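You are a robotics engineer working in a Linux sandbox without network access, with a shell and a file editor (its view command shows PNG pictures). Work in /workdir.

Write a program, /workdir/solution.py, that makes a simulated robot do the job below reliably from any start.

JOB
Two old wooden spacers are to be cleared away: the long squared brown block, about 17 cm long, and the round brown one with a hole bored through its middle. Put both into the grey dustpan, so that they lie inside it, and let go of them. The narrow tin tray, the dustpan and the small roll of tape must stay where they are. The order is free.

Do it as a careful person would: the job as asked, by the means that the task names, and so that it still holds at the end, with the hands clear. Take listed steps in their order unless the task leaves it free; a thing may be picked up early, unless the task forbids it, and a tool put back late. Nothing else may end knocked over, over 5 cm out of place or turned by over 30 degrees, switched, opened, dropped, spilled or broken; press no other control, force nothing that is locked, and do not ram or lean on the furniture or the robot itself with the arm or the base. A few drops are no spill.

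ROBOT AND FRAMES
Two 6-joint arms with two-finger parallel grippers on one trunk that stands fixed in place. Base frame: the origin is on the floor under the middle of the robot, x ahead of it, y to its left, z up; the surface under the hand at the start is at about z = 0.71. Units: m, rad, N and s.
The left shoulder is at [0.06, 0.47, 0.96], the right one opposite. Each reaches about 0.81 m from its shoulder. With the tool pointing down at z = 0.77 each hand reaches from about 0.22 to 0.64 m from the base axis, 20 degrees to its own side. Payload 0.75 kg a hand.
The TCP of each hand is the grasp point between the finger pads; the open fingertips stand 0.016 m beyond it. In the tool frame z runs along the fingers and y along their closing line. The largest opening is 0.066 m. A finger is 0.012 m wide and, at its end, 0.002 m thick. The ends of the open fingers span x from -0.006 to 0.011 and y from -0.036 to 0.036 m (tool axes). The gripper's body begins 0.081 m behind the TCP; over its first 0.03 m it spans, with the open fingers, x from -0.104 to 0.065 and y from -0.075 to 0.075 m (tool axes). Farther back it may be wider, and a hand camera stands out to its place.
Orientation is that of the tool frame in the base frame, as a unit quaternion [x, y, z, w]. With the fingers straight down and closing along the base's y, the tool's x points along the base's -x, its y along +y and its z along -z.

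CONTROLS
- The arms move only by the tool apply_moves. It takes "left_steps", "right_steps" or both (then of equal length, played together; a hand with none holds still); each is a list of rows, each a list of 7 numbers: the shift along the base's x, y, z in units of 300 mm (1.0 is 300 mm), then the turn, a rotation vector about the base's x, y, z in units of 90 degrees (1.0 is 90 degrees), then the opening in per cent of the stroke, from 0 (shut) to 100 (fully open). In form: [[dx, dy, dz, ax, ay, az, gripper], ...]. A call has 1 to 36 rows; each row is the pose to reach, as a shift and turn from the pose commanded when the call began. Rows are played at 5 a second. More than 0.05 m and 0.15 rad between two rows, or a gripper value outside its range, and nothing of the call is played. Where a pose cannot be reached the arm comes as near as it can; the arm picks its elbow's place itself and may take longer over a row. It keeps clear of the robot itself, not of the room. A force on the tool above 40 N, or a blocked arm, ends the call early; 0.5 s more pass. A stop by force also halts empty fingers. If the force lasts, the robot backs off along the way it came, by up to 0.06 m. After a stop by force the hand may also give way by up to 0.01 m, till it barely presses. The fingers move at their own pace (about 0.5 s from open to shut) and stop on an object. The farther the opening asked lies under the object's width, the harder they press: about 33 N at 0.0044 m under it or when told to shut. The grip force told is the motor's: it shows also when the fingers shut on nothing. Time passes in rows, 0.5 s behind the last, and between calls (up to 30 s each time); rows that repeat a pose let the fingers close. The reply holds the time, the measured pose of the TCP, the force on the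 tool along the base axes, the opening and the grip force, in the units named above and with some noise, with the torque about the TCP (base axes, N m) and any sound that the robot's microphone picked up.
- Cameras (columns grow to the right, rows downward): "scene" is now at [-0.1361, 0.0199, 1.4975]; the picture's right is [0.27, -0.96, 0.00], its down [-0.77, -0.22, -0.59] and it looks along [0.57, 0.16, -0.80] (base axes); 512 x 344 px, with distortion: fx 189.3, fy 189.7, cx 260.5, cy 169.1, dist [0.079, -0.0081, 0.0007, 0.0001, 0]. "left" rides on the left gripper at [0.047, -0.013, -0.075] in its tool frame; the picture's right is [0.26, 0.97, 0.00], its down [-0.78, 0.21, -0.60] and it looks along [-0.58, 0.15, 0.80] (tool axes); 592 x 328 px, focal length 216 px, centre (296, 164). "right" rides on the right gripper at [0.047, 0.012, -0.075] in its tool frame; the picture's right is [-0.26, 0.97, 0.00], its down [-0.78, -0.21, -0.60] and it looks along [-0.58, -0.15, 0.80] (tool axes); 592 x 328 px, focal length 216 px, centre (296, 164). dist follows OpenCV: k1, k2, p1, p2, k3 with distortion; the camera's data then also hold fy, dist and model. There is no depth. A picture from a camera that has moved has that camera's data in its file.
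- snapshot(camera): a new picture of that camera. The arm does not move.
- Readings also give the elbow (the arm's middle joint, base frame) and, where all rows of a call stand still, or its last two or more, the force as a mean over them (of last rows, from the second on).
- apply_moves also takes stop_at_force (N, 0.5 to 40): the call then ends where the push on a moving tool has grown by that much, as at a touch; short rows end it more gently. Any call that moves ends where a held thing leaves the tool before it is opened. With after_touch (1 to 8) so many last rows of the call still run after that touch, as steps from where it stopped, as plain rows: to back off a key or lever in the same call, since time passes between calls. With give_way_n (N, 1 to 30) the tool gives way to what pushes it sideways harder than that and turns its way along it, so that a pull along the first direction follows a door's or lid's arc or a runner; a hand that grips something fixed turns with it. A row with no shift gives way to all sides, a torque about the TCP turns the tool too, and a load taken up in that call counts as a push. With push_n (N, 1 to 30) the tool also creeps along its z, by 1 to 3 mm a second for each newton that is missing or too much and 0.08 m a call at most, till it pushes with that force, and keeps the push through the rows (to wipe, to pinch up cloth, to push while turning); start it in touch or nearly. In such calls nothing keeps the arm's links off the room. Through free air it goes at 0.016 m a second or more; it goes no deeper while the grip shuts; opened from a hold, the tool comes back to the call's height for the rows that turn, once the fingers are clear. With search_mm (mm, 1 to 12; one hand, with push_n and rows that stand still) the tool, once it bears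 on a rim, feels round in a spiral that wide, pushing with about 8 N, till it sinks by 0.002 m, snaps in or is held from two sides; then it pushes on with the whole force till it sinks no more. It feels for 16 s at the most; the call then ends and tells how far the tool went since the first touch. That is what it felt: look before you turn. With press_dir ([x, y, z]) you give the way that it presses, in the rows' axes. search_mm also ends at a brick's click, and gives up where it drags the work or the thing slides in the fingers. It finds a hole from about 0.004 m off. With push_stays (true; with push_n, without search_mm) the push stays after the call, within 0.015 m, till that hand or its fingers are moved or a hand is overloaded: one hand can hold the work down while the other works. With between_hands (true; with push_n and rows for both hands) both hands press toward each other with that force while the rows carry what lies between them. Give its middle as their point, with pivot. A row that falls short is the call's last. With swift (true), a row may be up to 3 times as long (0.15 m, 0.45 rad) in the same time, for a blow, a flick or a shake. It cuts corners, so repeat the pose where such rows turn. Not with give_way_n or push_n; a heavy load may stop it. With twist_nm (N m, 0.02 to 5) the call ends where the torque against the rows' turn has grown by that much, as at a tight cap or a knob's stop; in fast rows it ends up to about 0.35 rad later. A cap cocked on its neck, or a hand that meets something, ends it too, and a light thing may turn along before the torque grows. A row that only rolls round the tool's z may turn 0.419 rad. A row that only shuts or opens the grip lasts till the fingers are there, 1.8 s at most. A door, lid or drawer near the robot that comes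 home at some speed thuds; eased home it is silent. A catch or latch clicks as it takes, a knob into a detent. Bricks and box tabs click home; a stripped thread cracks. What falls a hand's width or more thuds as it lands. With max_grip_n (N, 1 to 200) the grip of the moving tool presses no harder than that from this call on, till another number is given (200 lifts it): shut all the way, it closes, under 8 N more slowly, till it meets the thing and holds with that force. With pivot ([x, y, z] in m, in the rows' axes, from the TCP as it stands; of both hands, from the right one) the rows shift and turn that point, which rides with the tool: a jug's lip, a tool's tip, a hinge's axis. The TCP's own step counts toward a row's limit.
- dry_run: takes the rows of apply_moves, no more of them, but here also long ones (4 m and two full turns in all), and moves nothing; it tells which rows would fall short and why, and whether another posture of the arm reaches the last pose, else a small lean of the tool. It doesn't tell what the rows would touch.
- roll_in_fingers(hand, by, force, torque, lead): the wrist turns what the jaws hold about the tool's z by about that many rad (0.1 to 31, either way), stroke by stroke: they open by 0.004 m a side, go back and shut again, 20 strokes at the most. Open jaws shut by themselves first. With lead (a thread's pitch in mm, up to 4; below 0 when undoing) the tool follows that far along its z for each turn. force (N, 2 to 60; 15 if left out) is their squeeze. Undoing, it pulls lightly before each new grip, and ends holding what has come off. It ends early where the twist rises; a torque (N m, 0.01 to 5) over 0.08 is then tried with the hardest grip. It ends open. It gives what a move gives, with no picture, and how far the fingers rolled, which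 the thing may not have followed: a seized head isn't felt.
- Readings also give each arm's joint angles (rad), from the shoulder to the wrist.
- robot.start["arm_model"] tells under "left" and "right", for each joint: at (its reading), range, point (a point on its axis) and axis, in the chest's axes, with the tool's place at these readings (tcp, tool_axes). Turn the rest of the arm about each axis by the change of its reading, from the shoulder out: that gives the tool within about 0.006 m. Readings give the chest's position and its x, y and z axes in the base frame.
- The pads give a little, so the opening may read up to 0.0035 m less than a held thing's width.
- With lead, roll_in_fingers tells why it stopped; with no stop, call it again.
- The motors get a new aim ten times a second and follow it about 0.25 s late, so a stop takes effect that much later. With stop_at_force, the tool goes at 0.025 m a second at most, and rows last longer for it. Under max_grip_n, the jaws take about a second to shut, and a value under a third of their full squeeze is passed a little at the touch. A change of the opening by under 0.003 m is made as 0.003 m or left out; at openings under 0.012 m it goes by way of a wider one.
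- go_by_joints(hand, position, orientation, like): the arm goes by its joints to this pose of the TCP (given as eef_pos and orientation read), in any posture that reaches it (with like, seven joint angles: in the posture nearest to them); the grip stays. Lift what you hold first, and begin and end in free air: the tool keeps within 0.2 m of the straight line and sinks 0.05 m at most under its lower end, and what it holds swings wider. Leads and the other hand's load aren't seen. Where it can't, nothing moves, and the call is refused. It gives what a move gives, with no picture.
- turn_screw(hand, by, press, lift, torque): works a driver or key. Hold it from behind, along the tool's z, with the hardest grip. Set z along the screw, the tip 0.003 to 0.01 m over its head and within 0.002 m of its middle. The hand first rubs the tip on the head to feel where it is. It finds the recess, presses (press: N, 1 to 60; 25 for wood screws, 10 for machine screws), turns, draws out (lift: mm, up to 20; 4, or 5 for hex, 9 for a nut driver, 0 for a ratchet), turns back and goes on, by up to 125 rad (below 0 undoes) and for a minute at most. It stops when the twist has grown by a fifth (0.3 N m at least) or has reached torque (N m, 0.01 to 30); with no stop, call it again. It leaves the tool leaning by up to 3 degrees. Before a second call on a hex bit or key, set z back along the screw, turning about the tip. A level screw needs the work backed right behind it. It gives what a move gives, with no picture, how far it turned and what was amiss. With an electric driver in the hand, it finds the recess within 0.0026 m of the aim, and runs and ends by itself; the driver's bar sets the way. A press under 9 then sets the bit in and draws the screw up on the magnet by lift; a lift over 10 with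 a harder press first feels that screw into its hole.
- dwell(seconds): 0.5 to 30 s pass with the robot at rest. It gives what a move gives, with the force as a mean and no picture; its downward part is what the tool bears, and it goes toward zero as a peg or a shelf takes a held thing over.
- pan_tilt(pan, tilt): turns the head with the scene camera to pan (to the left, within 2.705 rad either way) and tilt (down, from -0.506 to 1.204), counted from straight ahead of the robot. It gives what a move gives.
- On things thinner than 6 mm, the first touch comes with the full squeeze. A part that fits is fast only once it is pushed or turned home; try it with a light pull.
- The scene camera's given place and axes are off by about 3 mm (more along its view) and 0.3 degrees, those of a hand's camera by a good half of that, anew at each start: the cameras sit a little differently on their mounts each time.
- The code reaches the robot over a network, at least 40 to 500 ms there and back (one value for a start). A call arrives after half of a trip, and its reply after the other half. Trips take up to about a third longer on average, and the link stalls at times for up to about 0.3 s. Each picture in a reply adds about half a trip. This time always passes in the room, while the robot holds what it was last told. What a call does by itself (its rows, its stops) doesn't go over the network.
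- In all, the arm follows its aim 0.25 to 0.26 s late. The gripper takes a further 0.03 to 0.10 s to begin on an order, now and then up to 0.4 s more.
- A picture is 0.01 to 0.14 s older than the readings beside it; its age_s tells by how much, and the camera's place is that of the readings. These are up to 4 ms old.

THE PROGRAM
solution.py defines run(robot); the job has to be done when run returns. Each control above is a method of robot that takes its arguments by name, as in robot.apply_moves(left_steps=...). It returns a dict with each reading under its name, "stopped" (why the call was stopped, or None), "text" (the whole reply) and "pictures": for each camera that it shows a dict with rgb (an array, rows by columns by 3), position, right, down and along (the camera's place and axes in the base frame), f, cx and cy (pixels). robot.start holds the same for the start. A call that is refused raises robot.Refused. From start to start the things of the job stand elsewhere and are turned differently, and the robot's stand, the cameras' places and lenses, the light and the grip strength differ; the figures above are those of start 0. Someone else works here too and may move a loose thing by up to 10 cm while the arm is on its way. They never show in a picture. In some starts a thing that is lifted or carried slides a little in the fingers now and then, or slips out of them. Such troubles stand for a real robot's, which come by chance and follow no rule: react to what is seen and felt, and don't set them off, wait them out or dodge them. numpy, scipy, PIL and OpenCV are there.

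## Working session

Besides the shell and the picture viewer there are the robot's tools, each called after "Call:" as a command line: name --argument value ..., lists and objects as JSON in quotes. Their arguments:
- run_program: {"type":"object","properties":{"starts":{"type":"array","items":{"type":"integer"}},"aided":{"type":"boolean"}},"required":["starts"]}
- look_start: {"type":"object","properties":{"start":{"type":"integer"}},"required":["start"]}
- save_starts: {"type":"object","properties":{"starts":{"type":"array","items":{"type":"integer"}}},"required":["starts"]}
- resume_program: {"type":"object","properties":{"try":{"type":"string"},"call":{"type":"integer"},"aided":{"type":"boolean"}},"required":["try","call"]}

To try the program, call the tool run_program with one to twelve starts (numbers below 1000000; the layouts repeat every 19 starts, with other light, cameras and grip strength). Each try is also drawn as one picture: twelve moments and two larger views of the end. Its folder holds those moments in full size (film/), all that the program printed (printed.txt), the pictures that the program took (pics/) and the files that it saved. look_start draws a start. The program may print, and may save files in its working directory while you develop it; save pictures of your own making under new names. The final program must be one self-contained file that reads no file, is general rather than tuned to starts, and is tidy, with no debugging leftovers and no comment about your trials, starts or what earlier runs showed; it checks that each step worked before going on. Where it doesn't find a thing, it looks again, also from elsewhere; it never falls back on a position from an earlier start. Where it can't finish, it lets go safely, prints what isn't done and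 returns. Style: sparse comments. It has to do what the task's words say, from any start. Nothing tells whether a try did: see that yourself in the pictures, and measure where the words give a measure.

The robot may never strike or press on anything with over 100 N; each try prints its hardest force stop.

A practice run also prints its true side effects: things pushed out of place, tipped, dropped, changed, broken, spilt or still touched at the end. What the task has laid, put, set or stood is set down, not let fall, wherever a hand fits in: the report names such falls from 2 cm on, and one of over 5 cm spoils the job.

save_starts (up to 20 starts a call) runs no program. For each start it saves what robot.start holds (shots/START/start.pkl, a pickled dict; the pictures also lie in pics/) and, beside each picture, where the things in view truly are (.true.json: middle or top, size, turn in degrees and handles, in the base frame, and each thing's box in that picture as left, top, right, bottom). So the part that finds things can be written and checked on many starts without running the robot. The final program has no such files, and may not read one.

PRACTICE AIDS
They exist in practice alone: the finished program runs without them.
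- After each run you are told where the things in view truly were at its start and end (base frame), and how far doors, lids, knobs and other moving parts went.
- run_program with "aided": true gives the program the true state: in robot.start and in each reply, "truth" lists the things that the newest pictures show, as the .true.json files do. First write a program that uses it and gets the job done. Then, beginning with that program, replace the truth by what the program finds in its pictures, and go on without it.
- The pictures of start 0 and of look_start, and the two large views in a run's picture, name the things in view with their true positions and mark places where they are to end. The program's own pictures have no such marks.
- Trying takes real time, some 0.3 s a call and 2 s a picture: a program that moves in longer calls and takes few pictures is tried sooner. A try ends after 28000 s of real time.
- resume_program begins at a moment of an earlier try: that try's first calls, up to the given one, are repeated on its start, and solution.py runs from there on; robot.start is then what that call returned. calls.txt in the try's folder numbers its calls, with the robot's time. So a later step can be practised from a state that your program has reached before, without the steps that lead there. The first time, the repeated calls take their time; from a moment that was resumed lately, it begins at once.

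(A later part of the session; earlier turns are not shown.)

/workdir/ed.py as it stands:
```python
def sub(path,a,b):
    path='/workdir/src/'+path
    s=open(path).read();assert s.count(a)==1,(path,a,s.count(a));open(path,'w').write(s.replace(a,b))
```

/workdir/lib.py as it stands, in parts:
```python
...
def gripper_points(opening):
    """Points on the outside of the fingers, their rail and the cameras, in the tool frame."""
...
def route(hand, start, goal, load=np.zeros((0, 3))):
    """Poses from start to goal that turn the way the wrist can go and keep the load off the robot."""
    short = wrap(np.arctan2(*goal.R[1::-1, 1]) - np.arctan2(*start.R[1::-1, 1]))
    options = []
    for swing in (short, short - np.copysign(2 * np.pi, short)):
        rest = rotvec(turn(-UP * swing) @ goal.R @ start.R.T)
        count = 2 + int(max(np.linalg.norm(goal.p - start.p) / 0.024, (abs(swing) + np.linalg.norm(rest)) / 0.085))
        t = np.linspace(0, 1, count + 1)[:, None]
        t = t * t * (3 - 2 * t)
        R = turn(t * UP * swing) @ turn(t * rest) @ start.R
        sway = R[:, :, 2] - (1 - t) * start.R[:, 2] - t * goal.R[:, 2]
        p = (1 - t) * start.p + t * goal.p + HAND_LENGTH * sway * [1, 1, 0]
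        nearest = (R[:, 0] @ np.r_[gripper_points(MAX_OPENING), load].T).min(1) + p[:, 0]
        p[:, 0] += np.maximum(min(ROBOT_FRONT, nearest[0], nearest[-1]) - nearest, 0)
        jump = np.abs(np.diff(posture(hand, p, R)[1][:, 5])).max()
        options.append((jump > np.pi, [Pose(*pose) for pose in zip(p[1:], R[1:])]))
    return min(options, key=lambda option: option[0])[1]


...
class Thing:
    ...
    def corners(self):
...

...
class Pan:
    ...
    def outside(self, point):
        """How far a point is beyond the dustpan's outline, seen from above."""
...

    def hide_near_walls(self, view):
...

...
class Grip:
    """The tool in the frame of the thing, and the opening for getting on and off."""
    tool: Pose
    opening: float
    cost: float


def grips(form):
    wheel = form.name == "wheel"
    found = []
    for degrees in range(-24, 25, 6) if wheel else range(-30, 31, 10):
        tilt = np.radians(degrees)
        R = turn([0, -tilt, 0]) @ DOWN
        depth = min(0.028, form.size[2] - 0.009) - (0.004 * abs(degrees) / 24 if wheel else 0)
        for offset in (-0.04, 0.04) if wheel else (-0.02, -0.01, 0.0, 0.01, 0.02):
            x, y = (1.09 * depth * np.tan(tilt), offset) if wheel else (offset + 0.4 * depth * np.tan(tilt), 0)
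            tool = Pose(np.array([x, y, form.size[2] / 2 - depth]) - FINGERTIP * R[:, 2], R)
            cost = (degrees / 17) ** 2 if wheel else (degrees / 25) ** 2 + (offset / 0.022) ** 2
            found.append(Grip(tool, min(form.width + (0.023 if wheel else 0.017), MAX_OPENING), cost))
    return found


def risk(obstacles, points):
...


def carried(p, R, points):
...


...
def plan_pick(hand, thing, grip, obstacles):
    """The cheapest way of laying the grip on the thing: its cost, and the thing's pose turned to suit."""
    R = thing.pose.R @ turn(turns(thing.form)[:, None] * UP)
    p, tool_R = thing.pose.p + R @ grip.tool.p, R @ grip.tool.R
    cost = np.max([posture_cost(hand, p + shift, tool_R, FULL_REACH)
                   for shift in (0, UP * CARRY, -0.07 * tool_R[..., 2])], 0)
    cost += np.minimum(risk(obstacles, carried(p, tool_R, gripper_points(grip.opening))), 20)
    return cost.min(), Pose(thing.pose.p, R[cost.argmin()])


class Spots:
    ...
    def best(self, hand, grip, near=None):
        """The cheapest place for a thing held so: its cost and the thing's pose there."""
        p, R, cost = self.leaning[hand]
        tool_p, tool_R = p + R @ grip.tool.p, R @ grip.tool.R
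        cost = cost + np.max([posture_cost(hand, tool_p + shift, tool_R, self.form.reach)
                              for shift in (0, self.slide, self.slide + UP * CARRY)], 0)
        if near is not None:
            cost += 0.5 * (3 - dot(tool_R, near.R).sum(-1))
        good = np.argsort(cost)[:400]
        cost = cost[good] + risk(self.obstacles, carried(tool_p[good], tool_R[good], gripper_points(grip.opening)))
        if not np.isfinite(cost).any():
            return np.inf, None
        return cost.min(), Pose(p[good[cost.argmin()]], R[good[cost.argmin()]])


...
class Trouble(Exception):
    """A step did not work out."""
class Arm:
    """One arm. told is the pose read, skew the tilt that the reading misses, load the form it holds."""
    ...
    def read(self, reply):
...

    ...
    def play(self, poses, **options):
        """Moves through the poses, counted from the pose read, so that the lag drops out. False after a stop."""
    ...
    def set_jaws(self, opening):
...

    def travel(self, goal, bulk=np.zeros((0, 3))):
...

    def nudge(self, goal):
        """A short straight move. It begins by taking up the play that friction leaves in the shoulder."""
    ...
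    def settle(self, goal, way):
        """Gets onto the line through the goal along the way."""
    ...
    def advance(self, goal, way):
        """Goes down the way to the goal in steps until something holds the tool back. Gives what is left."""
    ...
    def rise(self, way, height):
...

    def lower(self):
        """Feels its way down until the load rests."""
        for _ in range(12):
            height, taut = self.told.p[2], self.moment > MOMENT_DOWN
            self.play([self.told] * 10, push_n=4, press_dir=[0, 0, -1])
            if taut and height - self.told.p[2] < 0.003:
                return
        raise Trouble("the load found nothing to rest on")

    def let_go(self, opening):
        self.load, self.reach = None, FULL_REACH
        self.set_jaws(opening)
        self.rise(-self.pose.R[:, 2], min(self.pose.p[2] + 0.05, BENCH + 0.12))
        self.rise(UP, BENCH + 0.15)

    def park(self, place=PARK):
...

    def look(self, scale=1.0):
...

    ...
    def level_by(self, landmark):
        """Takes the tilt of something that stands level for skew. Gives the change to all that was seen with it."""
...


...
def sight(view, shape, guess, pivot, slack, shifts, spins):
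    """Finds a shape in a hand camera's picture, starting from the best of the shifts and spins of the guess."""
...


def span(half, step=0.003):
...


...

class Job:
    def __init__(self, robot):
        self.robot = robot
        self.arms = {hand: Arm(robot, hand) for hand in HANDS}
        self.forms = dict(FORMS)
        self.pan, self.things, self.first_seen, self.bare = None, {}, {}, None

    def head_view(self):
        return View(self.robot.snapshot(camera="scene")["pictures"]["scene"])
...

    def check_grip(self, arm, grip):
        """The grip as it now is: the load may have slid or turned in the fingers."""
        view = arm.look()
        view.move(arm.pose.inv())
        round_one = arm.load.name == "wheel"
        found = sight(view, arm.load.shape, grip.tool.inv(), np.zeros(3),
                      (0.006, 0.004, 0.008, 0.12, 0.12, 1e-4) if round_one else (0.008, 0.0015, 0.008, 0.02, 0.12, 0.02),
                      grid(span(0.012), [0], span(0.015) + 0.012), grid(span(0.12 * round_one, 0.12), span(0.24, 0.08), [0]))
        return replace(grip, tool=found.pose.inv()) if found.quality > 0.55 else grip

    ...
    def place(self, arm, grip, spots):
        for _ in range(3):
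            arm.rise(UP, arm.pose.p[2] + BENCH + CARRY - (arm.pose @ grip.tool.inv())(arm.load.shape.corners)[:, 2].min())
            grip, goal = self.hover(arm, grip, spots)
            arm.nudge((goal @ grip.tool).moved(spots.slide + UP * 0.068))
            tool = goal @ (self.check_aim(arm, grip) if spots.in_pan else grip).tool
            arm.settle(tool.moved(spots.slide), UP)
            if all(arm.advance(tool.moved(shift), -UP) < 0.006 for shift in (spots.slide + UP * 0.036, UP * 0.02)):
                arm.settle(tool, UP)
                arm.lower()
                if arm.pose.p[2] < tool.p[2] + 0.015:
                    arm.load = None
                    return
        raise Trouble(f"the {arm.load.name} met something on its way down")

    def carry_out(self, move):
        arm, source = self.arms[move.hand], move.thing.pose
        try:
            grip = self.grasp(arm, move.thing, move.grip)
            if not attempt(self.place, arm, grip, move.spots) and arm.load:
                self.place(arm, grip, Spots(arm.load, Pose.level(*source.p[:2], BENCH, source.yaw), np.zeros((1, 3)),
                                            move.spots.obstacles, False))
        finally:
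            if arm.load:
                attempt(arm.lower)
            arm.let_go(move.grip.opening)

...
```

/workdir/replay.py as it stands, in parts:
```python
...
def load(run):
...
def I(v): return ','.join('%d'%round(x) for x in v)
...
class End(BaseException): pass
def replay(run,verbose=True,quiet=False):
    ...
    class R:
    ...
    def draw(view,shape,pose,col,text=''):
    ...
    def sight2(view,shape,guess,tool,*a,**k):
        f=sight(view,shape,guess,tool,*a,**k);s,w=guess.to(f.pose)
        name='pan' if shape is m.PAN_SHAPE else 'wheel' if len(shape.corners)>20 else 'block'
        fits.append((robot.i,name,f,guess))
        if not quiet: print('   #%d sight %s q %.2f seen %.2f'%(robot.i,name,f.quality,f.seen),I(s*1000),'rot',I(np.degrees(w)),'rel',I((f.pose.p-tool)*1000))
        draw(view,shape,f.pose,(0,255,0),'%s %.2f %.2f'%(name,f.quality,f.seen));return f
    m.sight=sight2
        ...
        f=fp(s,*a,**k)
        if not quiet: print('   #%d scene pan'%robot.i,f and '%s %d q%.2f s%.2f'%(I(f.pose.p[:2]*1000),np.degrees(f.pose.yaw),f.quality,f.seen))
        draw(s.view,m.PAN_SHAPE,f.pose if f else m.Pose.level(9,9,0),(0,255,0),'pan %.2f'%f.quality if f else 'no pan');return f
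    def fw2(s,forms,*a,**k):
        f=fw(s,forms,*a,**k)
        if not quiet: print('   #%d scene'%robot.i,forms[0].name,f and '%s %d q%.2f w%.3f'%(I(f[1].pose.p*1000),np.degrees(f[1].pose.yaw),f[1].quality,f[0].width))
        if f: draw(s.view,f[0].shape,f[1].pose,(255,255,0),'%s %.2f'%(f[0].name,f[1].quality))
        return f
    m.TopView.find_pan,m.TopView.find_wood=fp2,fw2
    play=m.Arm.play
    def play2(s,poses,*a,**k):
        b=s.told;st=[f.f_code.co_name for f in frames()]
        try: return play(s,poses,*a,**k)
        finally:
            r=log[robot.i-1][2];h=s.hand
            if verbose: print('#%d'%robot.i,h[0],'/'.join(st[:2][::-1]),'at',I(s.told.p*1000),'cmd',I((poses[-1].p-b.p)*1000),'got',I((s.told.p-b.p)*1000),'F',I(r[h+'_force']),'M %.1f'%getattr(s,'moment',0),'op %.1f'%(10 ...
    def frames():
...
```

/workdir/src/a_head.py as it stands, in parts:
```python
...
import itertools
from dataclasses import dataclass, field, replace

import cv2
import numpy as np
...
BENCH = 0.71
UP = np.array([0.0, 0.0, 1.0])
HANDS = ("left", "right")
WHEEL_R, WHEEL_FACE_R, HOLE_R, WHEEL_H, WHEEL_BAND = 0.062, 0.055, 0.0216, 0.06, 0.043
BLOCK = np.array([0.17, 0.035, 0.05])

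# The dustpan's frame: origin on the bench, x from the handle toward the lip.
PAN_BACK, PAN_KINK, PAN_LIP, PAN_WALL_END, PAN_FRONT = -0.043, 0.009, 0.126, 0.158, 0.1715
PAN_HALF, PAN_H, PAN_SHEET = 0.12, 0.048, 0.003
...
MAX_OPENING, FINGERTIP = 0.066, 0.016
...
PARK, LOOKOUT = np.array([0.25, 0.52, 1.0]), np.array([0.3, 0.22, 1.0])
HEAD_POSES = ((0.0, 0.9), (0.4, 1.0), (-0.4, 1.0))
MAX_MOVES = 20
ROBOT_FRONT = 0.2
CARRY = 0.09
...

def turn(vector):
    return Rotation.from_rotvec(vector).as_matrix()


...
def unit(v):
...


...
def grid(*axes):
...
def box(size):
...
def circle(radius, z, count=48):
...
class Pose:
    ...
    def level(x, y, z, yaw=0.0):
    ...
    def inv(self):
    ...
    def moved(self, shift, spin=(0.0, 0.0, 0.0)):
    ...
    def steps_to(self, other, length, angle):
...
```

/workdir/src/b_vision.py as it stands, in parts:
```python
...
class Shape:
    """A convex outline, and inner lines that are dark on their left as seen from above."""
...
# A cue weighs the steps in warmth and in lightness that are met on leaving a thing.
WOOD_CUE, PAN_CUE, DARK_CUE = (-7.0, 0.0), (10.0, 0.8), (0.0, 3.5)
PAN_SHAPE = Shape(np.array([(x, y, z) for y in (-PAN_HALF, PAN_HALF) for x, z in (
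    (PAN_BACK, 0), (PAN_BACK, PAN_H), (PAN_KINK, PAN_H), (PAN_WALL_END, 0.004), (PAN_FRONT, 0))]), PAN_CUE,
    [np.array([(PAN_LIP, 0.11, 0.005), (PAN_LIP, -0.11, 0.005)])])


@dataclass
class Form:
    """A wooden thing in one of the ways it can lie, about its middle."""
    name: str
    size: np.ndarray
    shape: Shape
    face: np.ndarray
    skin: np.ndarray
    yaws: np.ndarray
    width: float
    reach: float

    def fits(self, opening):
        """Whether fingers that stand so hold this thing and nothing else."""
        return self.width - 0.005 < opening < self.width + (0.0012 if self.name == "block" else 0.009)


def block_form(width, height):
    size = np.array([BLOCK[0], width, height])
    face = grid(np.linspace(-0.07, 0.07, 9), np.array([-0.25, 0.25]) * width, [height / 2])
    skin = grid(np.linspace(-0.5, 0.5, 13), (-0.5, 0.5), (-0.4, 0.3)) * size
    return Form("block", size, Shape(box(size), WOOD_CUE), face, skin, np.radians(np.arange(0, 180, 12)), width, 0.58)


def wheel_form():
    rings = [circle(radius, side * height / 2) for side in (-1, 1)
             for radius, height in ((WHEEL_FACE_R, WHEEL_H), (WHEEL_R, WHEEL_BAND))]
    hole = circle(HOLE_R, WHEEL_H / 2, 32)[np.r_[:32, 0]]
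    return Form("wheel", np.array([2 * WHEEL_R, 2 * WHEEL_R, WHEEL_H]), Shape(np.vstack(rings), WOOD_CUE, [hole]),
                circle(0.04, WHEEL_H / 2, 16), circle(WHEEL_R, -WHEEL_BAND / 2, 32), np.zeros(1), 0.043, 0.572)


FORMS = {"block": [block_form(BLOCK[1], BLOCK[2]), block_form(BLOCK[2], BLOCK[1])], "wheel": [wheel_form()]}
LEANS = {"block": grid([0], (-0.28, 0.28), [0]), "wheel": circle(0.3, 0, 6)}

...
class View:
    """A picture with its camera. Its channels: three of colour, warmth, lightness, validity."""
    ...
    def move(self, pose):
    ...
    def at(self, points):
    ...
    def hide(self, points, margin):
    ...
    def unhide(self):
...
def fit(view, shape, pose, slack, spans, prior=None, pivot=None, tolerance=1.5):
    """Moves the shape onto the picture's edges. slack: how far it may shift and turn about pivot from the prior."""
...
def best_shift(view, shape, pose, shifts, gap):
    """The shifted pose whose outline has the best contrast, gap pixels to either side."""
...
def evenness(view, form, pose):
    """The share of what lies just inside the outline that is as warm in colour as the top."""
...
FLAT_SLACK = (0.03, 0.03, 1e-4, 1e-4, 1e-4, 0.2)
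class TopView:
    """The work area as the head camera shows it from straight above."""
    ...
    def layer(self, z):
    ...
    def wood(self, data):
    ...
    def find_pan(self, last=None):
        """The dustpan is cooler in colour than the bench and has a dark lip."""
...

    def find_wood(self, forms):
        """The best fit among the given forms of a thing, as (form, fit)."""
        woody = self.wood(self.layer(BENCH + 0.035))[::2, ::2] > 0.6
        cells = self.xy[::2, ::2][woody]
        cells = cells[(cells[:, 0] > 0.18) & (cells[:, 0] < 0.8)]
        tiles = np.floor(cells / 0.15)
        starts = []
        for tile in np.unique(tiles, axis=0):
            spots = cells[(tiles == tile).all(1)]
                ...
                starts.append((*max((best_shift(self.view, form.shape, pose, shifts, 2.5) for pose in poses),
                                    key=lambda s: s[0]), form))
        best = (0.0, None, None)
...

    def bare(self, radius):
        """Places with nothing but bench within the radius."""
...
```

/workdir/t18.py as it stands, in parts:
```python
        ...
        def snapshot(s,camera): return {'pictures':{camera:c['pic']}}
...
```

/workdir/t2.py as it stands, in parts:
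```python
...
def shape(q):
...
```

View /workdir/pics/a.png

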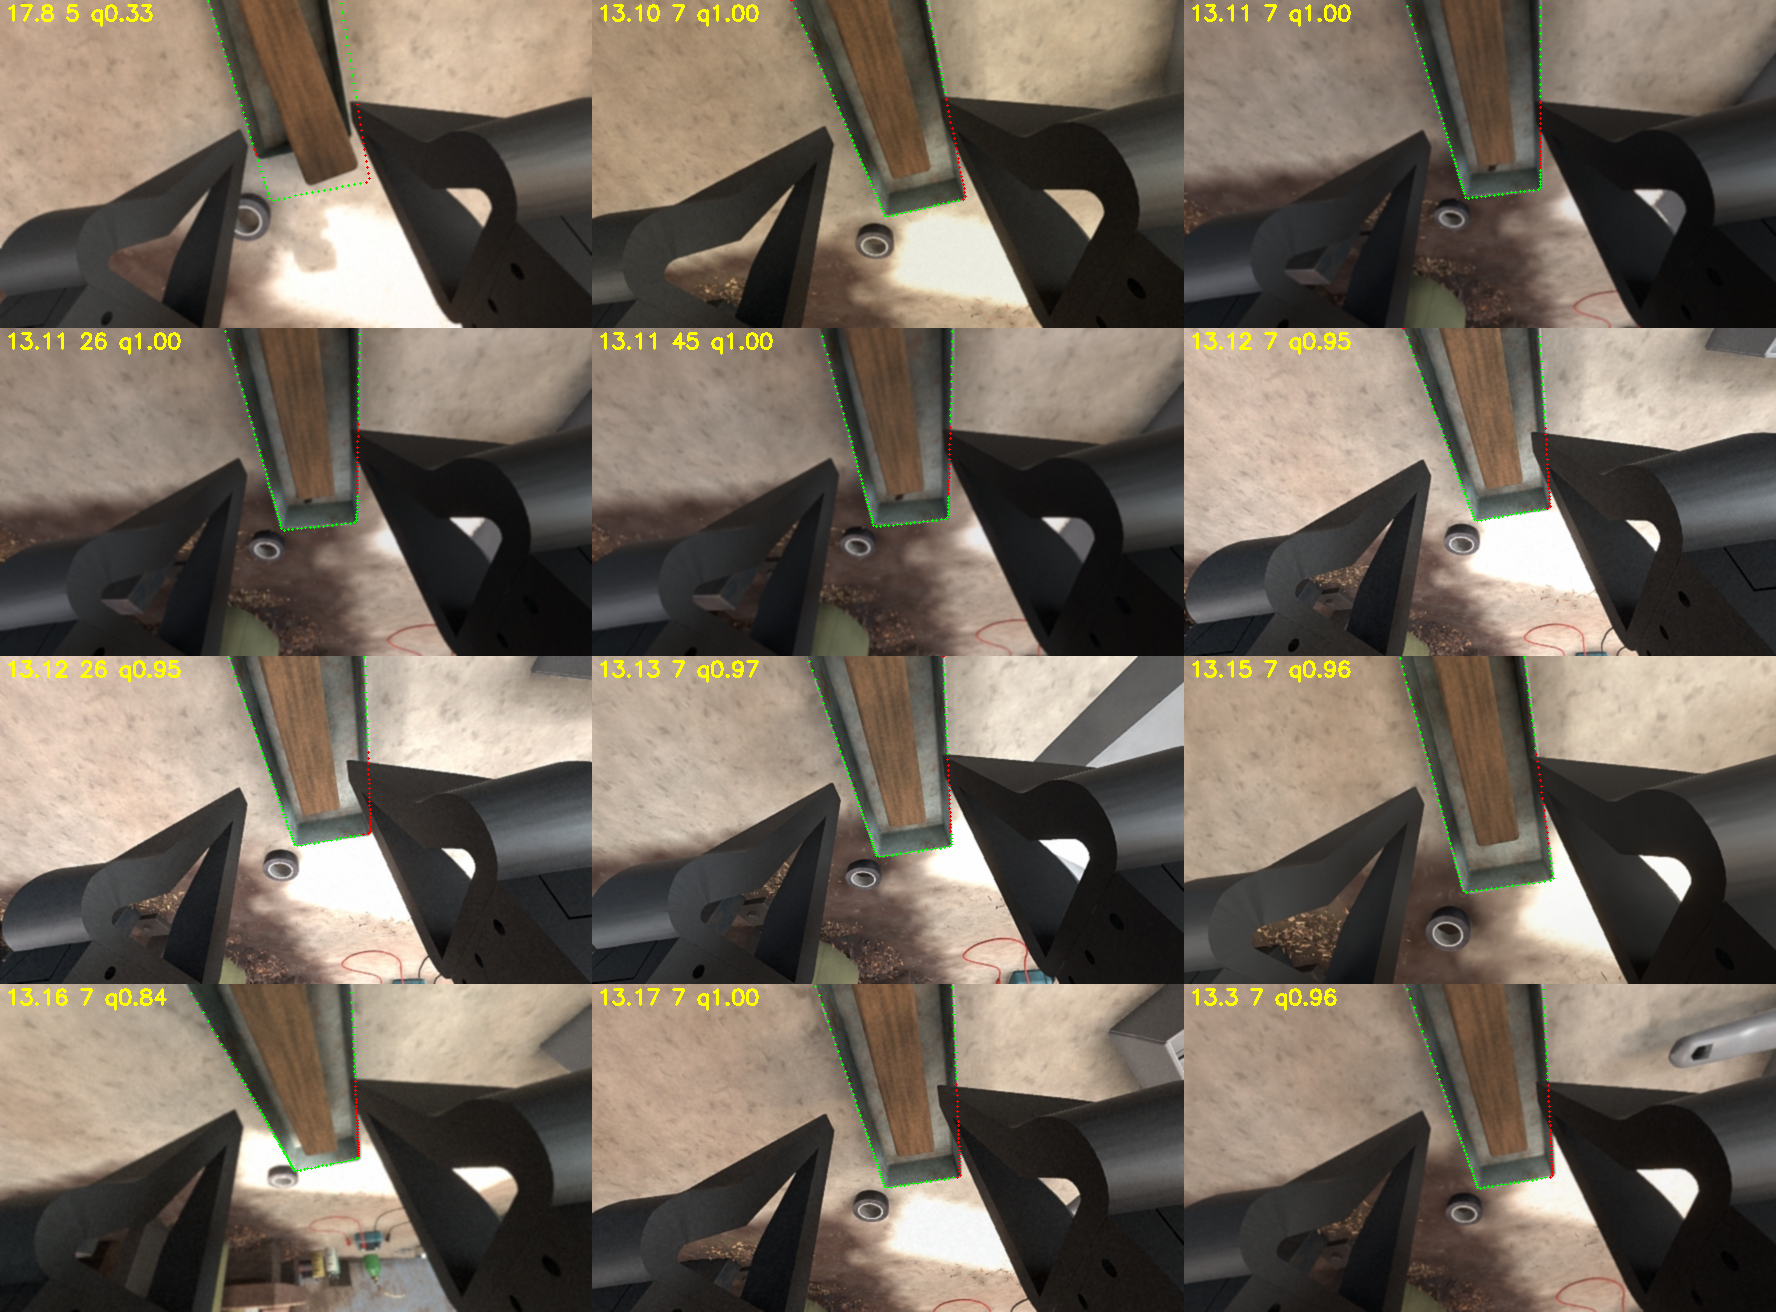

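```bash
cd /workdir && python3 - <<'E'
from ed import sub
sub('a_head.py','BLOCK = np.array([0.17, 0.035, 0.05])\n','BLOCK, TRAY = np.array([0.17, 0.035, 0.05]), np.array([0.27, 0.085, 0.04])\n')
sub('a_head.py','MAX_MOVES = 20\n','MAX_MOVES = 25\n')
sub('b_vision.py','WOOD_CUE, PAN_CUE, DARK_CUE','WOOD_CUE, TIN_CUE, DARK_CUE')
sub('b_vision.py','(PAN_FRONT, 0))]), PAN_CUE,','(PAN_FRONT, 0))]), TIN_CUE,')
sub('b_vision.py','''(PAN_LIP, -0.11, 0.005)])])
''','''(PAN_LIP, -0.11, 0.005)])])
TRAY_SHAPE = Shape(box(TRAY), TIN_CUE)
''')
s=open('src/b_vision.py').read()
a=s.index('    def find_wood(');b=s.index('    def bare(')
s=s[:a]+'''    def find_wood(self, form, hints):
        """The likeliest pose of a wooden thing. A hint is a place and how much it speaks for the thing."""
        woody = self.wood(self.layer(BENCH + 0.035))[::2, ::2] > 0.6
        cells = self.xy[::2, ::2][woody]
        cells = cells[(cells[:, 0] > 0.18) & (cells[:, 0] < 0.8)]
        tiles = np.floor(cells / 0.15)
        starts = []
        for tile in np.unique(tiles, axis=0):
            spots = cells[(tiles == tile).all(1)]
            middle = spots.mean(0)
            shifts = np.pad(spots - middle, ((0, 0), (0, 1)))
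            poses = [Pose.level(*middle, BENCH + form.size[2] / 2 + 0.002, yaw) for yaw in form.yaws]
            starts.append(max((best_shift(self.view, form.shape, pose, shifts, 2.5) for pose in poses), key=first))
        fits = [(0.45, None)]
        for _, pose in sorted(starts, key=first)[-6:]:
            found = fit(self.view, form.shape, pose, FLAT_SLACK, (4, 3, 2, 2), tolerance=1.0)
            hint = sum(weight for place, weight in hints if np.linalg.norm(place - found.pose.p) < 0.05)
            fits.append((found.quality * self.wood(self.view.at(found.pose(form.face))).mean() + hint, found.pose))
        return max(fits, key=first)[1]

'''+s[b:]
open('src/b_vision.py','w').write(s)
sub('a_head.py','''def turn(vector):''','''def first(items):
    return items[0]


def turn(vector):''')
sub('d_plan.py','''        depth = min(0.028, form.size[2] - 0.009) - (0.004 * abs(degrees) / 24 if wheel else 0)
''','''        depth = form.depth - (0.004 * abs(degrees) / 24 if wheel else 0)
''')
sub('d_plan.py','''found.append(Grip(tool, min(form.width + (0.023 if wheel else 0.017), MAX_OPENING), cost))''','''found.append(Grip(tool, cost))''')
sub('d_plan.py','''    """The tool in the frame of the thing, and the opening for getting on and off."""
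    tool: Pose
    opening: float
''','''    """The tool in the frame of the thing."""
    tool: Pose
''')
sub('d_plan.py','carried(p, tool_R, gripper_points(grip.opening))','carried(p, tool_R, gripper_points(thing.form.opening))')
sub('d_plan.py','''        cost = cost[good] + risk(self.obstacles, carried(tool_p[good], tool_R[good], gripper_points(grip.opening)))
''','''        gripper = carried(tool_p[good], tool_R[good], gripper_points(self.form.opening))
        cost = cost[good] + risk(self.obstacles, gripper)
''')
sub('b_vision.py','''    """A wooden thing in one of the ways it can lie, about its middle."""''','''    """A wooden thing in one of the ways it can lie, about its middle, and how the fingers take it."""''')
sub('b_vision.py','''    width: float
    reach: float
''','''    width: float
    opening: float
    depth: float
    reach: float
''')
sub('b_vision.py','def block_form(width, height):','def block_form(width, height, opening, depth):')
sub('b_vision.py','''    return Form("block", size, Shape(box(size), WOOD_CUE), face, skin, np.radians(np.arange(0, 180, 12)), width, 0.58)
''','''    return Form("block", size, Shape(box(size), WOOD_CUE), face, skin, np.radians(np.arange(0, 180, 12)),
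                width, opening, depth, reach=0.58)
''')
sub('b_vision.py','''circle(WHEEL_R, -WHEEL_BAND / 2, 32), np.zeros(1), 0.043, 0.572)
''','''circle(WHEEL_R, -WHEEL_BAND / 2, 32), np.zeros(1),
                width=0.043, opening=MAX_OPENING, depth=0.028, reach=0.572)
''')
sub('b_vision.py','''FORMS = {"block": [block_form(BLOCK[1], BLOCK[2]), block_form(BLOCK[2], BLOCK[1])], "wheel": [wheel_form()]}
''','''FORMS = {"block": [block_form(BLOCK[1], BLOCK[2], opening=0.052, depth=0.028),
                   block_form(BLOCK[2], BLOCK[1], opening=0.061, depth=0.019)],
         "wheel": [wheel_form()]}
''')

s=open('src/f_job.py').read()
a=s.index('class Job:');b=s.index('    def check_grip(')
s=s[:a]+'''def off_centre(view, block):
    """How far the block lies off the middle line of the tray, as a shift. Zero if it is not in the tray."""
    view.hide(block.corners, 2)
    guess = Pose.level(*block.pose.p[:2], block.corners[:, 2].min() + 0.016, block.pose.yaw)
    tray = sight(view, TRAY_SHAPE, guess, guess.p, (0.04, 0.03, 0.002, 0.01, 0.01, 0.15),
                 grid(span(0.054, 0.006), span(0.027), [0]) @ guess.R.T, span(0.15, 0.05)[:, None] * UP)
    across = tray.pose.R[:, 1]
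    return across * ((block.pose.p - tray.pose.p) @ across) * (tray.quality > 0.65)


class Job:
    def __init__(self, robot):
        self.robot = robot
        self.arms = {hand: Arm(robot, hand) for hand in HANDS}
        self.forms = {name: forms[0] for name, forms in FORMS.items()}
        self.hints = {name: [] for name in FORMS}
        self.pan, self.things, self.pan_home, self.bare = None, {}, None, None

    def head_view(self):
        return View(self.robot.snapshot(camera="scene")["pictures"]["scene"])

    def top_views(self):
        for pan, tilt in HEAD_POSES:
            self.robot.pan_tilt(pan=pan, tilt=tilt)
            yield TopView(self.head_view())
        for arm in self.arms.values():
            arm.park(LOOKOUT)
            self.robot.pan_tilt(pan=0.5 * np.sign(arm.shoulder[1]), tilt=0.9)
            views = self.head_view(), arm.look(0.5)
            arm.park()
            yield from map(TopView, views)

    def survey(self):
        for arm in self.arms.values():
            arm.park()
        self.pan, self.things, self.bare = None, {}, None
        for top in self.top_views():
            for name, form in self.forms.items():
                if name not in self.things and (pose := top.find_wood(form, self.hints[name])):
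                    self.things[name] = Thing(form, pose)
            for thing in self.things.values():
                top.view.hide(thing.corners, 1)
            if self.pan is None and (found := top.find_pan(self.pan_home)):
                self.pan, self.bare, self.pan_home = Pan(found.pose), top.bare(0.07), self.pan_home or found.pose
            if self.pan and len(self.things) == len(FORMS):
                return self.refit_in_pan(top.view)
        raise Trouble("not everything is in sight")

    def refit_in_pan(self, view):
        view.unhide()
        self.pan.hide_near_walls(view)
        for thing in self.things.values():
            if self.pan.outside(thing.pose.p) < 0:
                start = thing.pose.moved(UP * PAN_SHEET)
                thing.pose = fit(view, thing.form.shape, start, FLAT_SLACK, (3, 2, 2), tolerance=1.0).pose

    def locate(self, arm, thing, closely):
        """The thing as the hand's camera shows it. From afar, the other ways it could lie or lean are tried too."""
        name, view, fits = thing.form.name, arm.look(), []
        forms, leans, search = ([thing.form], [], 0.015) if closely else (FORMS[name], LEANS[name], 0.03)
        oblong = name == "block"
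        shifts = grid(span(search * (1 + oblong)), span(search), [0]) @ turn(UP * thing.pose.yaw).T
        slack = (0.02, 0.02, 0.008, 0.06, 0.06, 0.1 if oblong else 1e-4)
        for form, lean in itertools.product(forms, [np.zeros(3), *leans]):
            guess = thing.pose.moved(0, thing.pose.R @ lean)
            guess.p[2] += thing.corners[:, 2].min() - guess(form.shape.corners)[:, 2].min()
            spins = span((0.24 if lean.any() else 0.08) * oblong, 0.08)[:, None] * UP
            found = sight(view, form.shape, guess, arm.pose.p, slack, shifts, spins)
            found.quality *= evenness(view, form, found.pose)
            doubt = ((found.pose.p[2] - guess.p[2]) / 0.015) ** 2 + (form is not thing.form) + 1.5 * lean.any()
            fits.append((found.quality - 0.1 * doubt, form, found))
        _, form, found = max(fits, key=first)
        if found.quality < 0.55 or found.seen < 0.25:
            self.hints[name].append((thing.pose.p, -0.2))
            raise Trouble(f"the {name} is not where it was seen")
        self.forms[name], self.hints[name] = form, [(found.pose.p, 0.2)]
        if form is not thing.form:
            raise Trouble(f"the {name} lies on its other side")
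        change = arm.level_by(found.pose)
        view.move(change)
        return Thing(form, change @ found.pose), view

    def grasp(self, arm, thing, grip):
        """Shuts the fingers on the thing and gives the grip that came of it."""
        def tool(back):
            return thing.pose @ grip.tool @ Pose.level(0, 0, -back)

        form = thing.form
        arm.jaws = form.opening
        arm.travel(tool(0.13))
        arm.nudge(tool(0.09))
        thing, view = self.locate(arm, thing, closely=False)
        offset = off_centre(view, thing) if form.name == "block" else np.zeros(3)
        arm.nudge(tool(0.06))
        arm.nudge(tool(0.038))
        thing, _ = self.locate(arm, thing, closely=True)
        if np.linalg.norm(offset) + form.opening / 2 > TRAY[1] / 2 - 0.007:
            top = thing.pose(UP * form.size[2] / 2) + 0.008 * unit(offset)
            arm.drag(Pose(top - FINGERTIP * tool(0).R[:, 2], tool(0).R), -offset)
            raise Trouble("the block left no room for a finger and was drawn off the tray's wall")
        way = tool(0).R[:, 2]
        arm.settle(tool(0), way)
        if arm.advance(tool(0), way) > 0.008:
            raise Trouble(f"the fingers did not get down to the {form.name}")
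        arm.set_jaws(0)
        if not form.fits(arm.opening):
            self.forms[form.name] = next((other for other in FORMS[form.name] if other.fits(arm.opening)), form)
            raise Trouble(f"the fingers did not get round the {form.name}")
        arm.load, arm.reach = form, form.reach
        held = thing.pose.inv() @ arm.pose
        held.p[1] = grip.tool.p[1]
        return replace(grip, tool=held)

'''+s[b:]
open('src/f_job.py','w').write(s)
sub('f_job.py','''                    arm.load = None
                    return
''','''                    self.hints[arm.load.name], arm.load = [(goal.p, 0.2)], None
                    return
''')
sub('f_job.py','arm.let_go(move.grip.opening)','arm.let_go(move.thing.form.opening)')
sub('e_move.py','''    def let_go(self, opening):
''','''    def drag(self, tool, shift):
        """Sets the shut fingertips on top of a thing and slides it along."""
        self.set_jaws(0)
        self.settle(tool, UP)
        self.advance(tool.moved(UP * 0.006), -UP)
        self.lower()
        self.play(self.told.steps_to(self.told.moved(shift), 0.002, 1), push_n=4, press_dir=[0, 0, -1])
        self.rise(UP, self.pose.p[2] + 0.02)

    def let_go(self, opening):
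''')
sub('e_move.py','"the load found nothing to rest on"','"nothing was felt under the hand"')
sub('e_move.py','"""Feels its way down until the load rests."""','"""Feels its way down until the hand or its load rests."""')
E
sed -i 's/key=lambda s: s\[0\]/key=first/; s/key=lambda option: option\[0\]/key=first/' src/*.py
python3 - <<'E'
s=open('/workdir/replay.py').read()
a=s.index('    def fw2(');b=s.index('    m.TopView.find_pan,m.TopView.find_wood=fp2')
s=s[:a]+'''    def fw2(s,forms,*a,**k):
        f0=f=fw(s,forms,*a,**k)
        if isinstance(forms,list): form,pose=(f[0],f[1].pose) if f else (forms[0],None)
        else: form,pose=forms,f
        q=pose and m.fit(s.view,form.shape,pose,m.FLAT_SLACK,(2,),tolerance=1.0).quality*s.wood(s.view.at(pose(form.face))).mean()
        if not quiet: print('   #%d scene'%robot.i,form.name,pose and '%s %d q%.2f w%.3f'%(I(pose.p*1000),np.degrees(pose.yaw),q,form.width))
        if pose: draw(s.view,form.shape,pose,(255,255,0),'%s %.2f'%(form.name,q))
        return f0
'''+s[b:]
s=s.replace("name='pan' if shape is m.PAN_SHAPE","name='tray' if shape is getattr(m,'TRAY_SHAPE',0)")
s=s.replace('''        if not quiet: print('   #%d sight''','''        if not quiet and (sys._getframe(1).f_locals.get('lean',np.zeros(1)).any()==False or f.quality>.9): print('   #%d sight''')
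s=s.replace("        draw(view,shape,f.pose,(0,255,0),'%s %.2f %.2f'","        if not sys._getframe(1).f_locals.get('lean',np.zeros(1)).any() or f.quality>.9: draw(view,shape,f.pose,(0,255,0),'%s %.2f %.2f'")
open('/workdir/replay.py','w').write(s)
E
cat > mess.sh <<'E'
sh build.sh; cat mess.py >> solution.py; echo "MESS = $1" >> solution.py
E
sh mess.sh "[('block', 0, 0, 0.04, [0.95, 0, 0]), ('block', 0, 0.012, 0.045, [0.9, 0, 0]), ('block', 0, 0.02, 0.045, [0, 0, 0.5]), ('block', 0.075, 0, 0.045, [0, 0, 0]), ('block', 0, 0.04, 0.045, [0, 0, 0]), ('block', 0, -0.015, 0.04, [-0.6, 0, 0])]"; sed -i 's/^MAX_MOVES = 25/MAX_MOVES = 8/' solution.py; python3 -m pyflakes lib.py 2>&1 | head; python3 -c "import solution"
```

```text
python3.13: No module named pyflakes
```

Call:
run_program --starts '[1,7,6,4,2]' --aided true

```text
start 1: the program ran to its end; ended at 45 s after 25 calls; force stops 0; side effects: none; picture: runs/018_start1/film.png
truly, at the start (base frame, m): wood offcut middle [0.45, -0.418, 0.739], turned -90.0 degrees; dustpan middle [0.515, -0.127, 0.742], turned -174.0 degrees; bored wood wheel middle [0.331, 0.104, 0.74], turned 78.0 degrees; tin spares tray middle [0.45, -0.418, 0.73], turned 0.0 degrees; insulating tape roll middle [0.65, -0.498, 0.718], turned -90.0 degrees
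truly, at the end (base frame, m): wood offcut middle [0.449, -0.418, 0.739], turned -90.0 degrees; dustpan middle [0.515, -0.127, 0.742], turned -174.0 degrees; bored wood wheel middle [0.331, 0.104, 0.74], turned 78.0 degrees; tin spares tray middle [0.45, -0.418, 0.73], turned 0.0 degrees
MESS block 0 0 0.04 [0.95, 0, 0]
mess the block has slipped out
MESSED [('offcut', [0.449, -0.418, 0.739], -90.0, 0), (' wheel', [0.331, 0.104, 0.74], 78.0, 0)]
Traceback (most recent call last):
  File "solution.py", line 1088, in run
    _run(p)
    ~~~~^^^
  File "solution.py", line 1066, in run
    job.work()
    ~~~~~~~~^^
  File "solution.py", line 1058, in work
    move = plan_next(self.pan, self.things["block"], self.things["wheel"], self.bare)
  File "solution.py", line 673, in plan_next
    return min(options, key=first)[1]
           ~~~^^^^^^^^^^^^^^^^^^^^
TypeError: 'Move' object is not callable

calls 2 cpu 3 t [45.1]

start 7: the program ran to its end; ended at 58 s after 28 calls; force stops 0; side effects: none; picture: runs/018_start7/film.png
truly, at the start (base frame, m): wood offcut middle [0.45, -0.366, 0.739], turned -90.0 degrees; dustpan middle [0.506, -0.008, 0.742], turned 4.0 degrees; bored wood wheel middle [0.334, 0.313, 0.74], turned 35.0 degrees; tin spares tray middle [0.45, -0.366, 0.73], turned 0.0 degrees
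truly, at the end (base frame, m): wood offcut middle [0.441, -0.376, 0.731], turned 85.0 degrees; dustpan middle [0.506, -0.008, 0.742], turned 4.0 degrees; bored wood wheel middle [0.334, 0.313, 0.74], turned 35.0 degrees; tin spares tray middle [0.45, -0.366, 0.73], turned 0.0 degrees
MESS block 0 0.012 0.045 [0.9, 0, 0]
MESSED [('offcut', [0.441, -0.376, 0.731], 85.0, 90), (' wheel', [0.334, 0.313, 0.74], 35.0, 0)]
Traceback (most recent call last):
  File "solution.py", line 1088, in run
    _run(p)
    ~~~~^^^
  File "solution.py", line 1066, in run
    job.work()
    ~~~~~~~~^^
  File "solution.py", line 1058, in work
    move = plan_next(self.pan, self.things["block"], self.things["wheel"], self.bare)
  File "solution.py", line 673, in plan_next
    return min(options, key=first)[1]
           ~~~^^^^^^^^^^^^^^^^^^^^
TypeError: 'Move' object is not callable

calls 2 cpu 6 t [56.9]

start 6: the program ran to its end; ended at 50 s after 29 calls; force stops 0; side effects: none; picture: runs/018_start6/film.png
truly, at the start (base frame, m): wood offcut middle [0.5, -0.273, 0.739], turned -90.0 degrees; dustpan middle [0.561, 0.08, 0.742], turned 174.0 degrees; bored wood wheel middle [0.581, 0.349, 0.74], turned -137.0 degrees; tin spares tray middle [0.5, -0.273, 0.73], turned 0.0 degrees
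truly, at the end (base frame, m): wood offcut middle [0.507, -0.276, 0.739], turned -86.0 degrees; dustpan middle [0.561, 0.08, 0.742], turned 174.0 degrees; bored wood wheel middle [0.581, 0.349, 0.74], turned -137.0 degrees
MESS block 0 0.02 0.045 [0, 0, 0.5]
MESSED [('offcut', [0.507, -0.276, 0.739], -86.0, 0), (' wheel', [0.581, 0.349, 0.74], -137.0, 0)]
Traceback (most recent call last):
  File "solution.py", line 1088, in run
    _run(p)
    ~~~~^^^
  File "solution.py", line 1066, in run
    job.work()
    ~~~~~~~~^^
  File "solution.py", line 1058, in work
    move = plan_next(self.pan, self.things["block"], self.things["wheel"], self.bare)
  File "solution.py", line 673, in plan_next
    return min(options, key=first)[1]
           ~~~^^^^^^^^^^^^^^^^^^^^
TypeError: 'Move' object is not callable

calls 2 cpu 3 t [50.0]

start 4: the program ran to its end; ended at 48 s after 28 calls; force stops 0; side effects: none; picture: runs/018_start4/film.png
truly, at the start (base frame, m): wood offcut middle [0.45, -0.257, 0.739], turned -90.0 degrees; dustpan middle [0.418, 0.004, 0.742], turned -73.0 degrees; bored wood wheel middle [0.359, 0.373, 0.74], turned 133.0 degrees; tin spares tray middle [0.45, -0.257, 0.73], turned 0.0 degrees
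truly, at the end (base frame, m): wood offcut middle [0.45, -0.217, 0.775], turned -90.0 degrees; dustpan middle [0.418, 0.004, 0.742], turned -73.0 degrees; bored wood wheel middle [0.359, 0.373, 0.74], turned 133.0 degrees; tin spares tray middle [0.45, -0.257, 0.73], turned 0.0 degrees
MESS block 0 0.04 0.045 [0, 0, 0]
MESSED [('offcut', [0.45, -0.217, 0.775], -90.0, 0), (' wheel', [0.359, 0.373, 0.74], 133.0, 0)]
Traceback (most recent call last):
  File "solution.py", line 1088, in run
    _run(p)
    ~~~~^^^
  File "solution.py", line 1066, in run
    job.work()
    ~~~~~~~~^^
  File "solution.py", line 1058, in work
    move = plan_next(self.pan, self.things["block"], self.things["wheel"], self.bare)
  File "solution.py", line 673, in plan_next
    return min(options, key=first)[1]
           ~~~^^^^^^^^^^^^^^^^^^^^
TypeError: 'Move' object is not callable

calls 2 cpu 3 t [48.2]

start 2: the program ran to its end; ended at 54 s after 26 calls; force stops 0; side effects: none; picture: runs/018_start2/film.png
truly, at the start (base frame, m): wood offcut middle [0.45, -0.362, 0.739], turned -90.0 degrees; dustpan middle [0.519, -0.059, 0.742], turned 151.0 degrees; bored wood wheel middle [0.304, 0.239, 0.74], turned -157.0 degrees; tin spares tray middle [0.45, -0.362, 0.73], turned 0.0 degrees
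truly, at the end (base frame, m): wood offcut middle [0.454, -0.385, 0.739], turned -90.0 degrees; dustpan middle [0.519, -0.059, 0.742], turned 151.0 degrees; bored wood wheel middle [0.304, 0.239, 0.74], turned -157.0 degrees; tin spares tray middle [0.45, -0.366, 0.73], turned 0.0 degrees
MESS block 0 -0.015 0.04 [-0.6, 0, 0]
MESSED [('offcut', [0.454, -0.385, 0.739], -90.0, 0), (' wheel', [0.304, 0.239, 0.74], -157.0, 0)]
Traceback (most recent call last):
  File "solution.py", line 1088, in run
    _run(p)
    ~~~~^^^
  File "solution.py", line 1066, in run
    job.work()
    ~~~~~~~~^^
  File "solution.py", line 1058, in work
    move = plan_next(self.pan, self.things["block"], self.things["wheel"], self.bare)
  File "solution.py", line 673, in plan_next
    return min(options, key=first)[1]
           ~~~^^^^^^^^^^^^^^^^^^^^
TypeError: 'Move' object is not callable

calls 2 cpu 4 t [53.0]
```

```bash
cd /workdir && python3 - <<'E'
from ed import sub
sub('a_head.py','''def first(items):
    return items[0]


''','')
sub('a_head.py','''from dataclasses import dataclass, field, replace
''','''from dataclasses import dataclass, field, replace
from operator import itemgetter
''')
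E
sed -i 's/key=first/key=itemgetter(0)/' src/*.py
sh mess.sh "[('block', 0, 0, 0.04, [0.95, 0, 0]), ('block', 0, 0.012, 0.045, [0.9, 0, 0]), ('block', 0, 0.02, 0.045, [0, 0, 0.5]), ('block', 0.075, 0, 0.045, [0, 0, 0]), ('block', 0, 0.03, 0.045, [0, 0, 0]), ('block', 0, -0.015, 0.04, [-0.6, 0, 0])]"; sed -i 's/^MAX_MOVES = 25/MAX_MOVES = 8/' solution.py; python3 t4.py 2>&1 | tail -45 | cut -c1-170
```

```text
0 block r c=3.6 tilt -20 off [0.001 0.   ] lean 0 reach 0.490>0.529 bend 1.2>0.7 roll 0.3>-2.5 at [0.045 0.074] 2.2s
0 wheel l c=4.6 tilt 0 off [0.   0.04] lean 0 reach 0.366>0.497 bend 0.6>1.0 roll 1.3>-1.0 at RELAY [0.31 0.  ] 2.9s
0 wheel r c=2.5 tilt 18 off [0.004 0.04 ] lean 4 reach 0.464>0.541 bend 0.7>0.8 roll -1.2>-0.8 at [ 0.058 -0.024] 4.3s
1 block r c=2.7 tilt 0 off [-0.01  0.  ] lean 0 reach 0.384>0.486 bend 0.7>0.9 roll 0.1>0.5 at [0.045 0.074] 1.9s
1 wheel r c=2.5 tilt 24 off [0.005 0.04 ] lean 0 reach 0.549>0.468 bend 0.7>0.7 roll -0.5>-1.4 at [ 0.051 -0.03 ] 2.6s
2 block r c=2.7 tilt 0 off [-0.01  0.  ] lean 0 reach 0.395>0.529 bend 0.7>1.0 roll 0.3>1.3 at [0.045 0.074] 2.2s
2 wheel l c=3.1 tilt 18 off [ 0.004 -0.04 ] lean 8 reach 0.367>0.537 bend 0.7>0.7 roll -1.9>0.9 at [ 0.058 -0.03 ] 2.9s
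3 block r c=3.4 tilt 0 off [0. 0.] lean 4 reach 0.398>0.523 bend 0.7>1.0 roll 0.2>-0.7 at [0.045 0.074] 2.0s
3 wheel l c=6.6 tilt 24 off [0.005 0.04 ] lean 8 reach 0.380>0.561 bend 0.7>0.7 roll 2.1>-0.7 at [ 0.065 -0.024] 2.4s
4 block r c=2.7 tilt 0 off [-0.01  0.  ] lean 0 reach 0.436>0.502 bend 0.8>1.0 roll 0.5>-0.9 at [ 0.045 -0.074] 2.0s
4 wheel l c=3.6 tilt 24 off [0.005 0.04 ] lean 4 reach 0.349>0.539 bend 0.7>0.6 roll 2.2>-0.5 at [0.044 0.024] 2.5s
5 block r c=4.8 tilt -20 off [-0.009  0.   ] lean 4 reach 0.488>0.516 bend 1.2>0.7 roll 0.3>-2.2 at [ 0.045 -0.074] 1.6s
5 wheel l c=0.7 tilt 0 off [0.   0.04] lean 0 reach 0.300>0.523 bend 0.5>1.0 roll 1.4>-0.3 at [0.051 0.03 ] 1.8s
6 block r c=9.5 tilt 10 off [-0.021  0.   ] lean 12 reach 0.432>0.578 bend 0.6>0.9 roll 0.6>1.1 at [0.045 0.08 ] 1.5s
6 wheel l c=0.4 tilt 0 off [ 0.   -0.04] lean 4 reach 0.499>0.522 bend 1.0>1.0 roll 1.1>1.3 at [ 0.051 -0.03 ] 1.6s
7 block r c=7.5 tilt -30 off [-0.008  0.   ] lean 8 reach 0.494>0.531 bend 1.4>0.5 roll 0.2>-2.0 at [ 0.045 -0.074] 2.5s
7 wheel l c=4.7 tilt 24 off [0.005 0.04 ] lean 8 reach 0.359>0.545 bend 0.7>0.5 roll 2.2>-0.4 at [0.044 0.036] 3.3s
8 block r c=6.7 tilt -20 off [0.001 0.   ] lean 8 reach 0.418>0.529 bend 1.0>0.5 roll 0.2>2.7 at [0.045 0.074] 1.3s
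8 wheel l c=3.0 tilt 24 off [0.005 0.04 ] lean 4 reach 0.401>0.534 bend 0.7>0.6 roll 1.9>-0.7 at [ 0.051 -0.024] 1.9s
9 block r c=12.0 tilt -30 off [0.002 0.   ] lean 12 reach 0.516>0.552 bend 1.4>0.4 roll 0.2>2.6 at [ 0.045 -0.074] 2.0s
9 wheel l c=1.5 tilt 12 off [0.003 0.04 ] lean 4 reach 0.377>0.533 bend 0.7>0.9 roll 1.9>-0.9 at [0.051 0.036] 2.4s
10 block r c=4.0 tilt -10 off [-0.009  0.   ] lean 4 reach 0.364>0.522 bend 0.8>0.8 roll 0.3>2.3 at [0.045 0.074] 1.5s
10 wheel l c=2.2 tilt 18 off [0.004 0.04 ] lean 4 reach 0.356>0.534 bend 0.7>0.7 roll 2.0>-0.7 at [ 0.058 -0.03 ] 1.9s
11 block r c=3.4 tilt 0 off [0. 0.] lean 4 reach 0.390>0.524 bend 0.7>1.0 roll -0.0>-0.7 at [0.045 0.074] 2.1s
11 wheel l c=4.6 tilt 0 off [ 0.   -0.04] lean 0 reach 0.431>0.513 bend 0.8>1.0 roll 1.1>0.6 at RELAY [0.32 0.  ] 3.0s
11 wheel r c=2.6 tilt 18 off [ 0.004 -0.04 ] lean 4 reach 0.522>0.539 bend 0.8>0.7 roll -1.0>-0.0 at [ 0.051 -0.024] 4.4s
12 block r c=3.0 tilt 0 off [-0.01  0.  ] lean 0 reach 0.329>0.430 bend 0.5>0.8 roll 0.3>1.1 at [0.045 0.074] 1.2s
12 wheel l c=0.4 tilt 0 off [ 0.   -0.04] lean 4 reach 0.478>0.522 bend 0.9>1.0 roll -1.1>1.3 at [ 0.051 -0.03 ] 1.4s
13 block r c=2.7 tilt 0 off [-0.01  0.  ] lean 0 reach 0.380>0.534 bend 0.6>1.1 roll -0.0>-0.3 at [ 0.045 -0.074] 1.8s
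13 wheel l c=2.4 tilt 0 off [0.   0.04] lean 0 reach 0.456>0.497 bend 0.8>1.0 roll -0.3>-1.0 at RELAY [0.31 0.  ] 2.4s
13 wheel r c=0.4 tilt 0 off [ 0.   -0.04] lean 4 reach 0.506>0.523 bend 1.0>1.0 roll 0.7>1.3 at [0.051 0.03 ] 2.9s
14 block r c=3.2 tilt 10 off [-0.011  0.   ] lean 0 reach 0.446>0.548 bend 0.6>1.0 roll 0.6>-0.8 at [ 0.045 -0.074] 2.3s
14 wheel l c=12.5 tilt 24 off [0.005 0.04 ] lean 16 reach 0.477>0.571 bend 0.7>0.5 roll 1.4>-0.3 at [0.044 0.018] 4.8s
15 block r c=7.1 tilt -30 off [-0.018  0.   ] lean 8 reach 0.477>0.533 bend 1.3>0.6 roll 0.1>1.9 at [0.045 0.074] 2.2s
15 wheel l c=10.5 tilt 0 off [0.   0.04] lean 0 reach 0.384>0.497 bend 0.7>1.0 roll 1.2>-1.0 at RELAY [0.31 0.  ] 5.1s
15 wheel r c=8.5 tilt 24 off [ 0.005 -0.04 ] lean 12 reach 0.503>0.561 bend 0.7>0.5 roll -1.1>-0.0 at [ 0.037 -0.018] 10.2s
16 block r c=13.1 tilt 30 off [-0.002  0.   ] lean 8 reach 0.382>0.551 bend 0.3>0.4 roll 1.6>0.1 at [0.045 0.074] 1.2s
16 wheel l c=2.9 tilt 18 off [0.004 0.04 ] lean 4 reach 0.399>0.545 bend 0.7>0.8 roll 1.8>-0.7 at [ 0.051 -0.024] 1.6s
17 block r c=3.2 tilt 0 off [0.01 0.  ] lean 4 reach 0.370>0.528 bend 0.6>1.0 roll 0.4>-1.3 at [0.045 0.074] 1.5s
17 wheel l c=1.4 tilt 12 off [0.003 0.04 ] lean 4 reach 0.434>0.534 bend 0.7>0.9 roll 1.2>-0.9 at [ 0.058 -0.03 ] 1.8s
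18 block r c=2.7 tilt 0 off [0.01 0.  ] lean 0 reach 0.461>0.518 bend 0.8>1.0 roll 0.2>0.9 at [ 0.045 -0.074] 1.5s
18 wheel l c=5.7 tilt 24 off [0.005 0.04 ] lean 8 reach 0.378>0.553 bend 0.7>0.6 roll 2.0>-0.3 at [0.037 0.03 ] 2.0s
```

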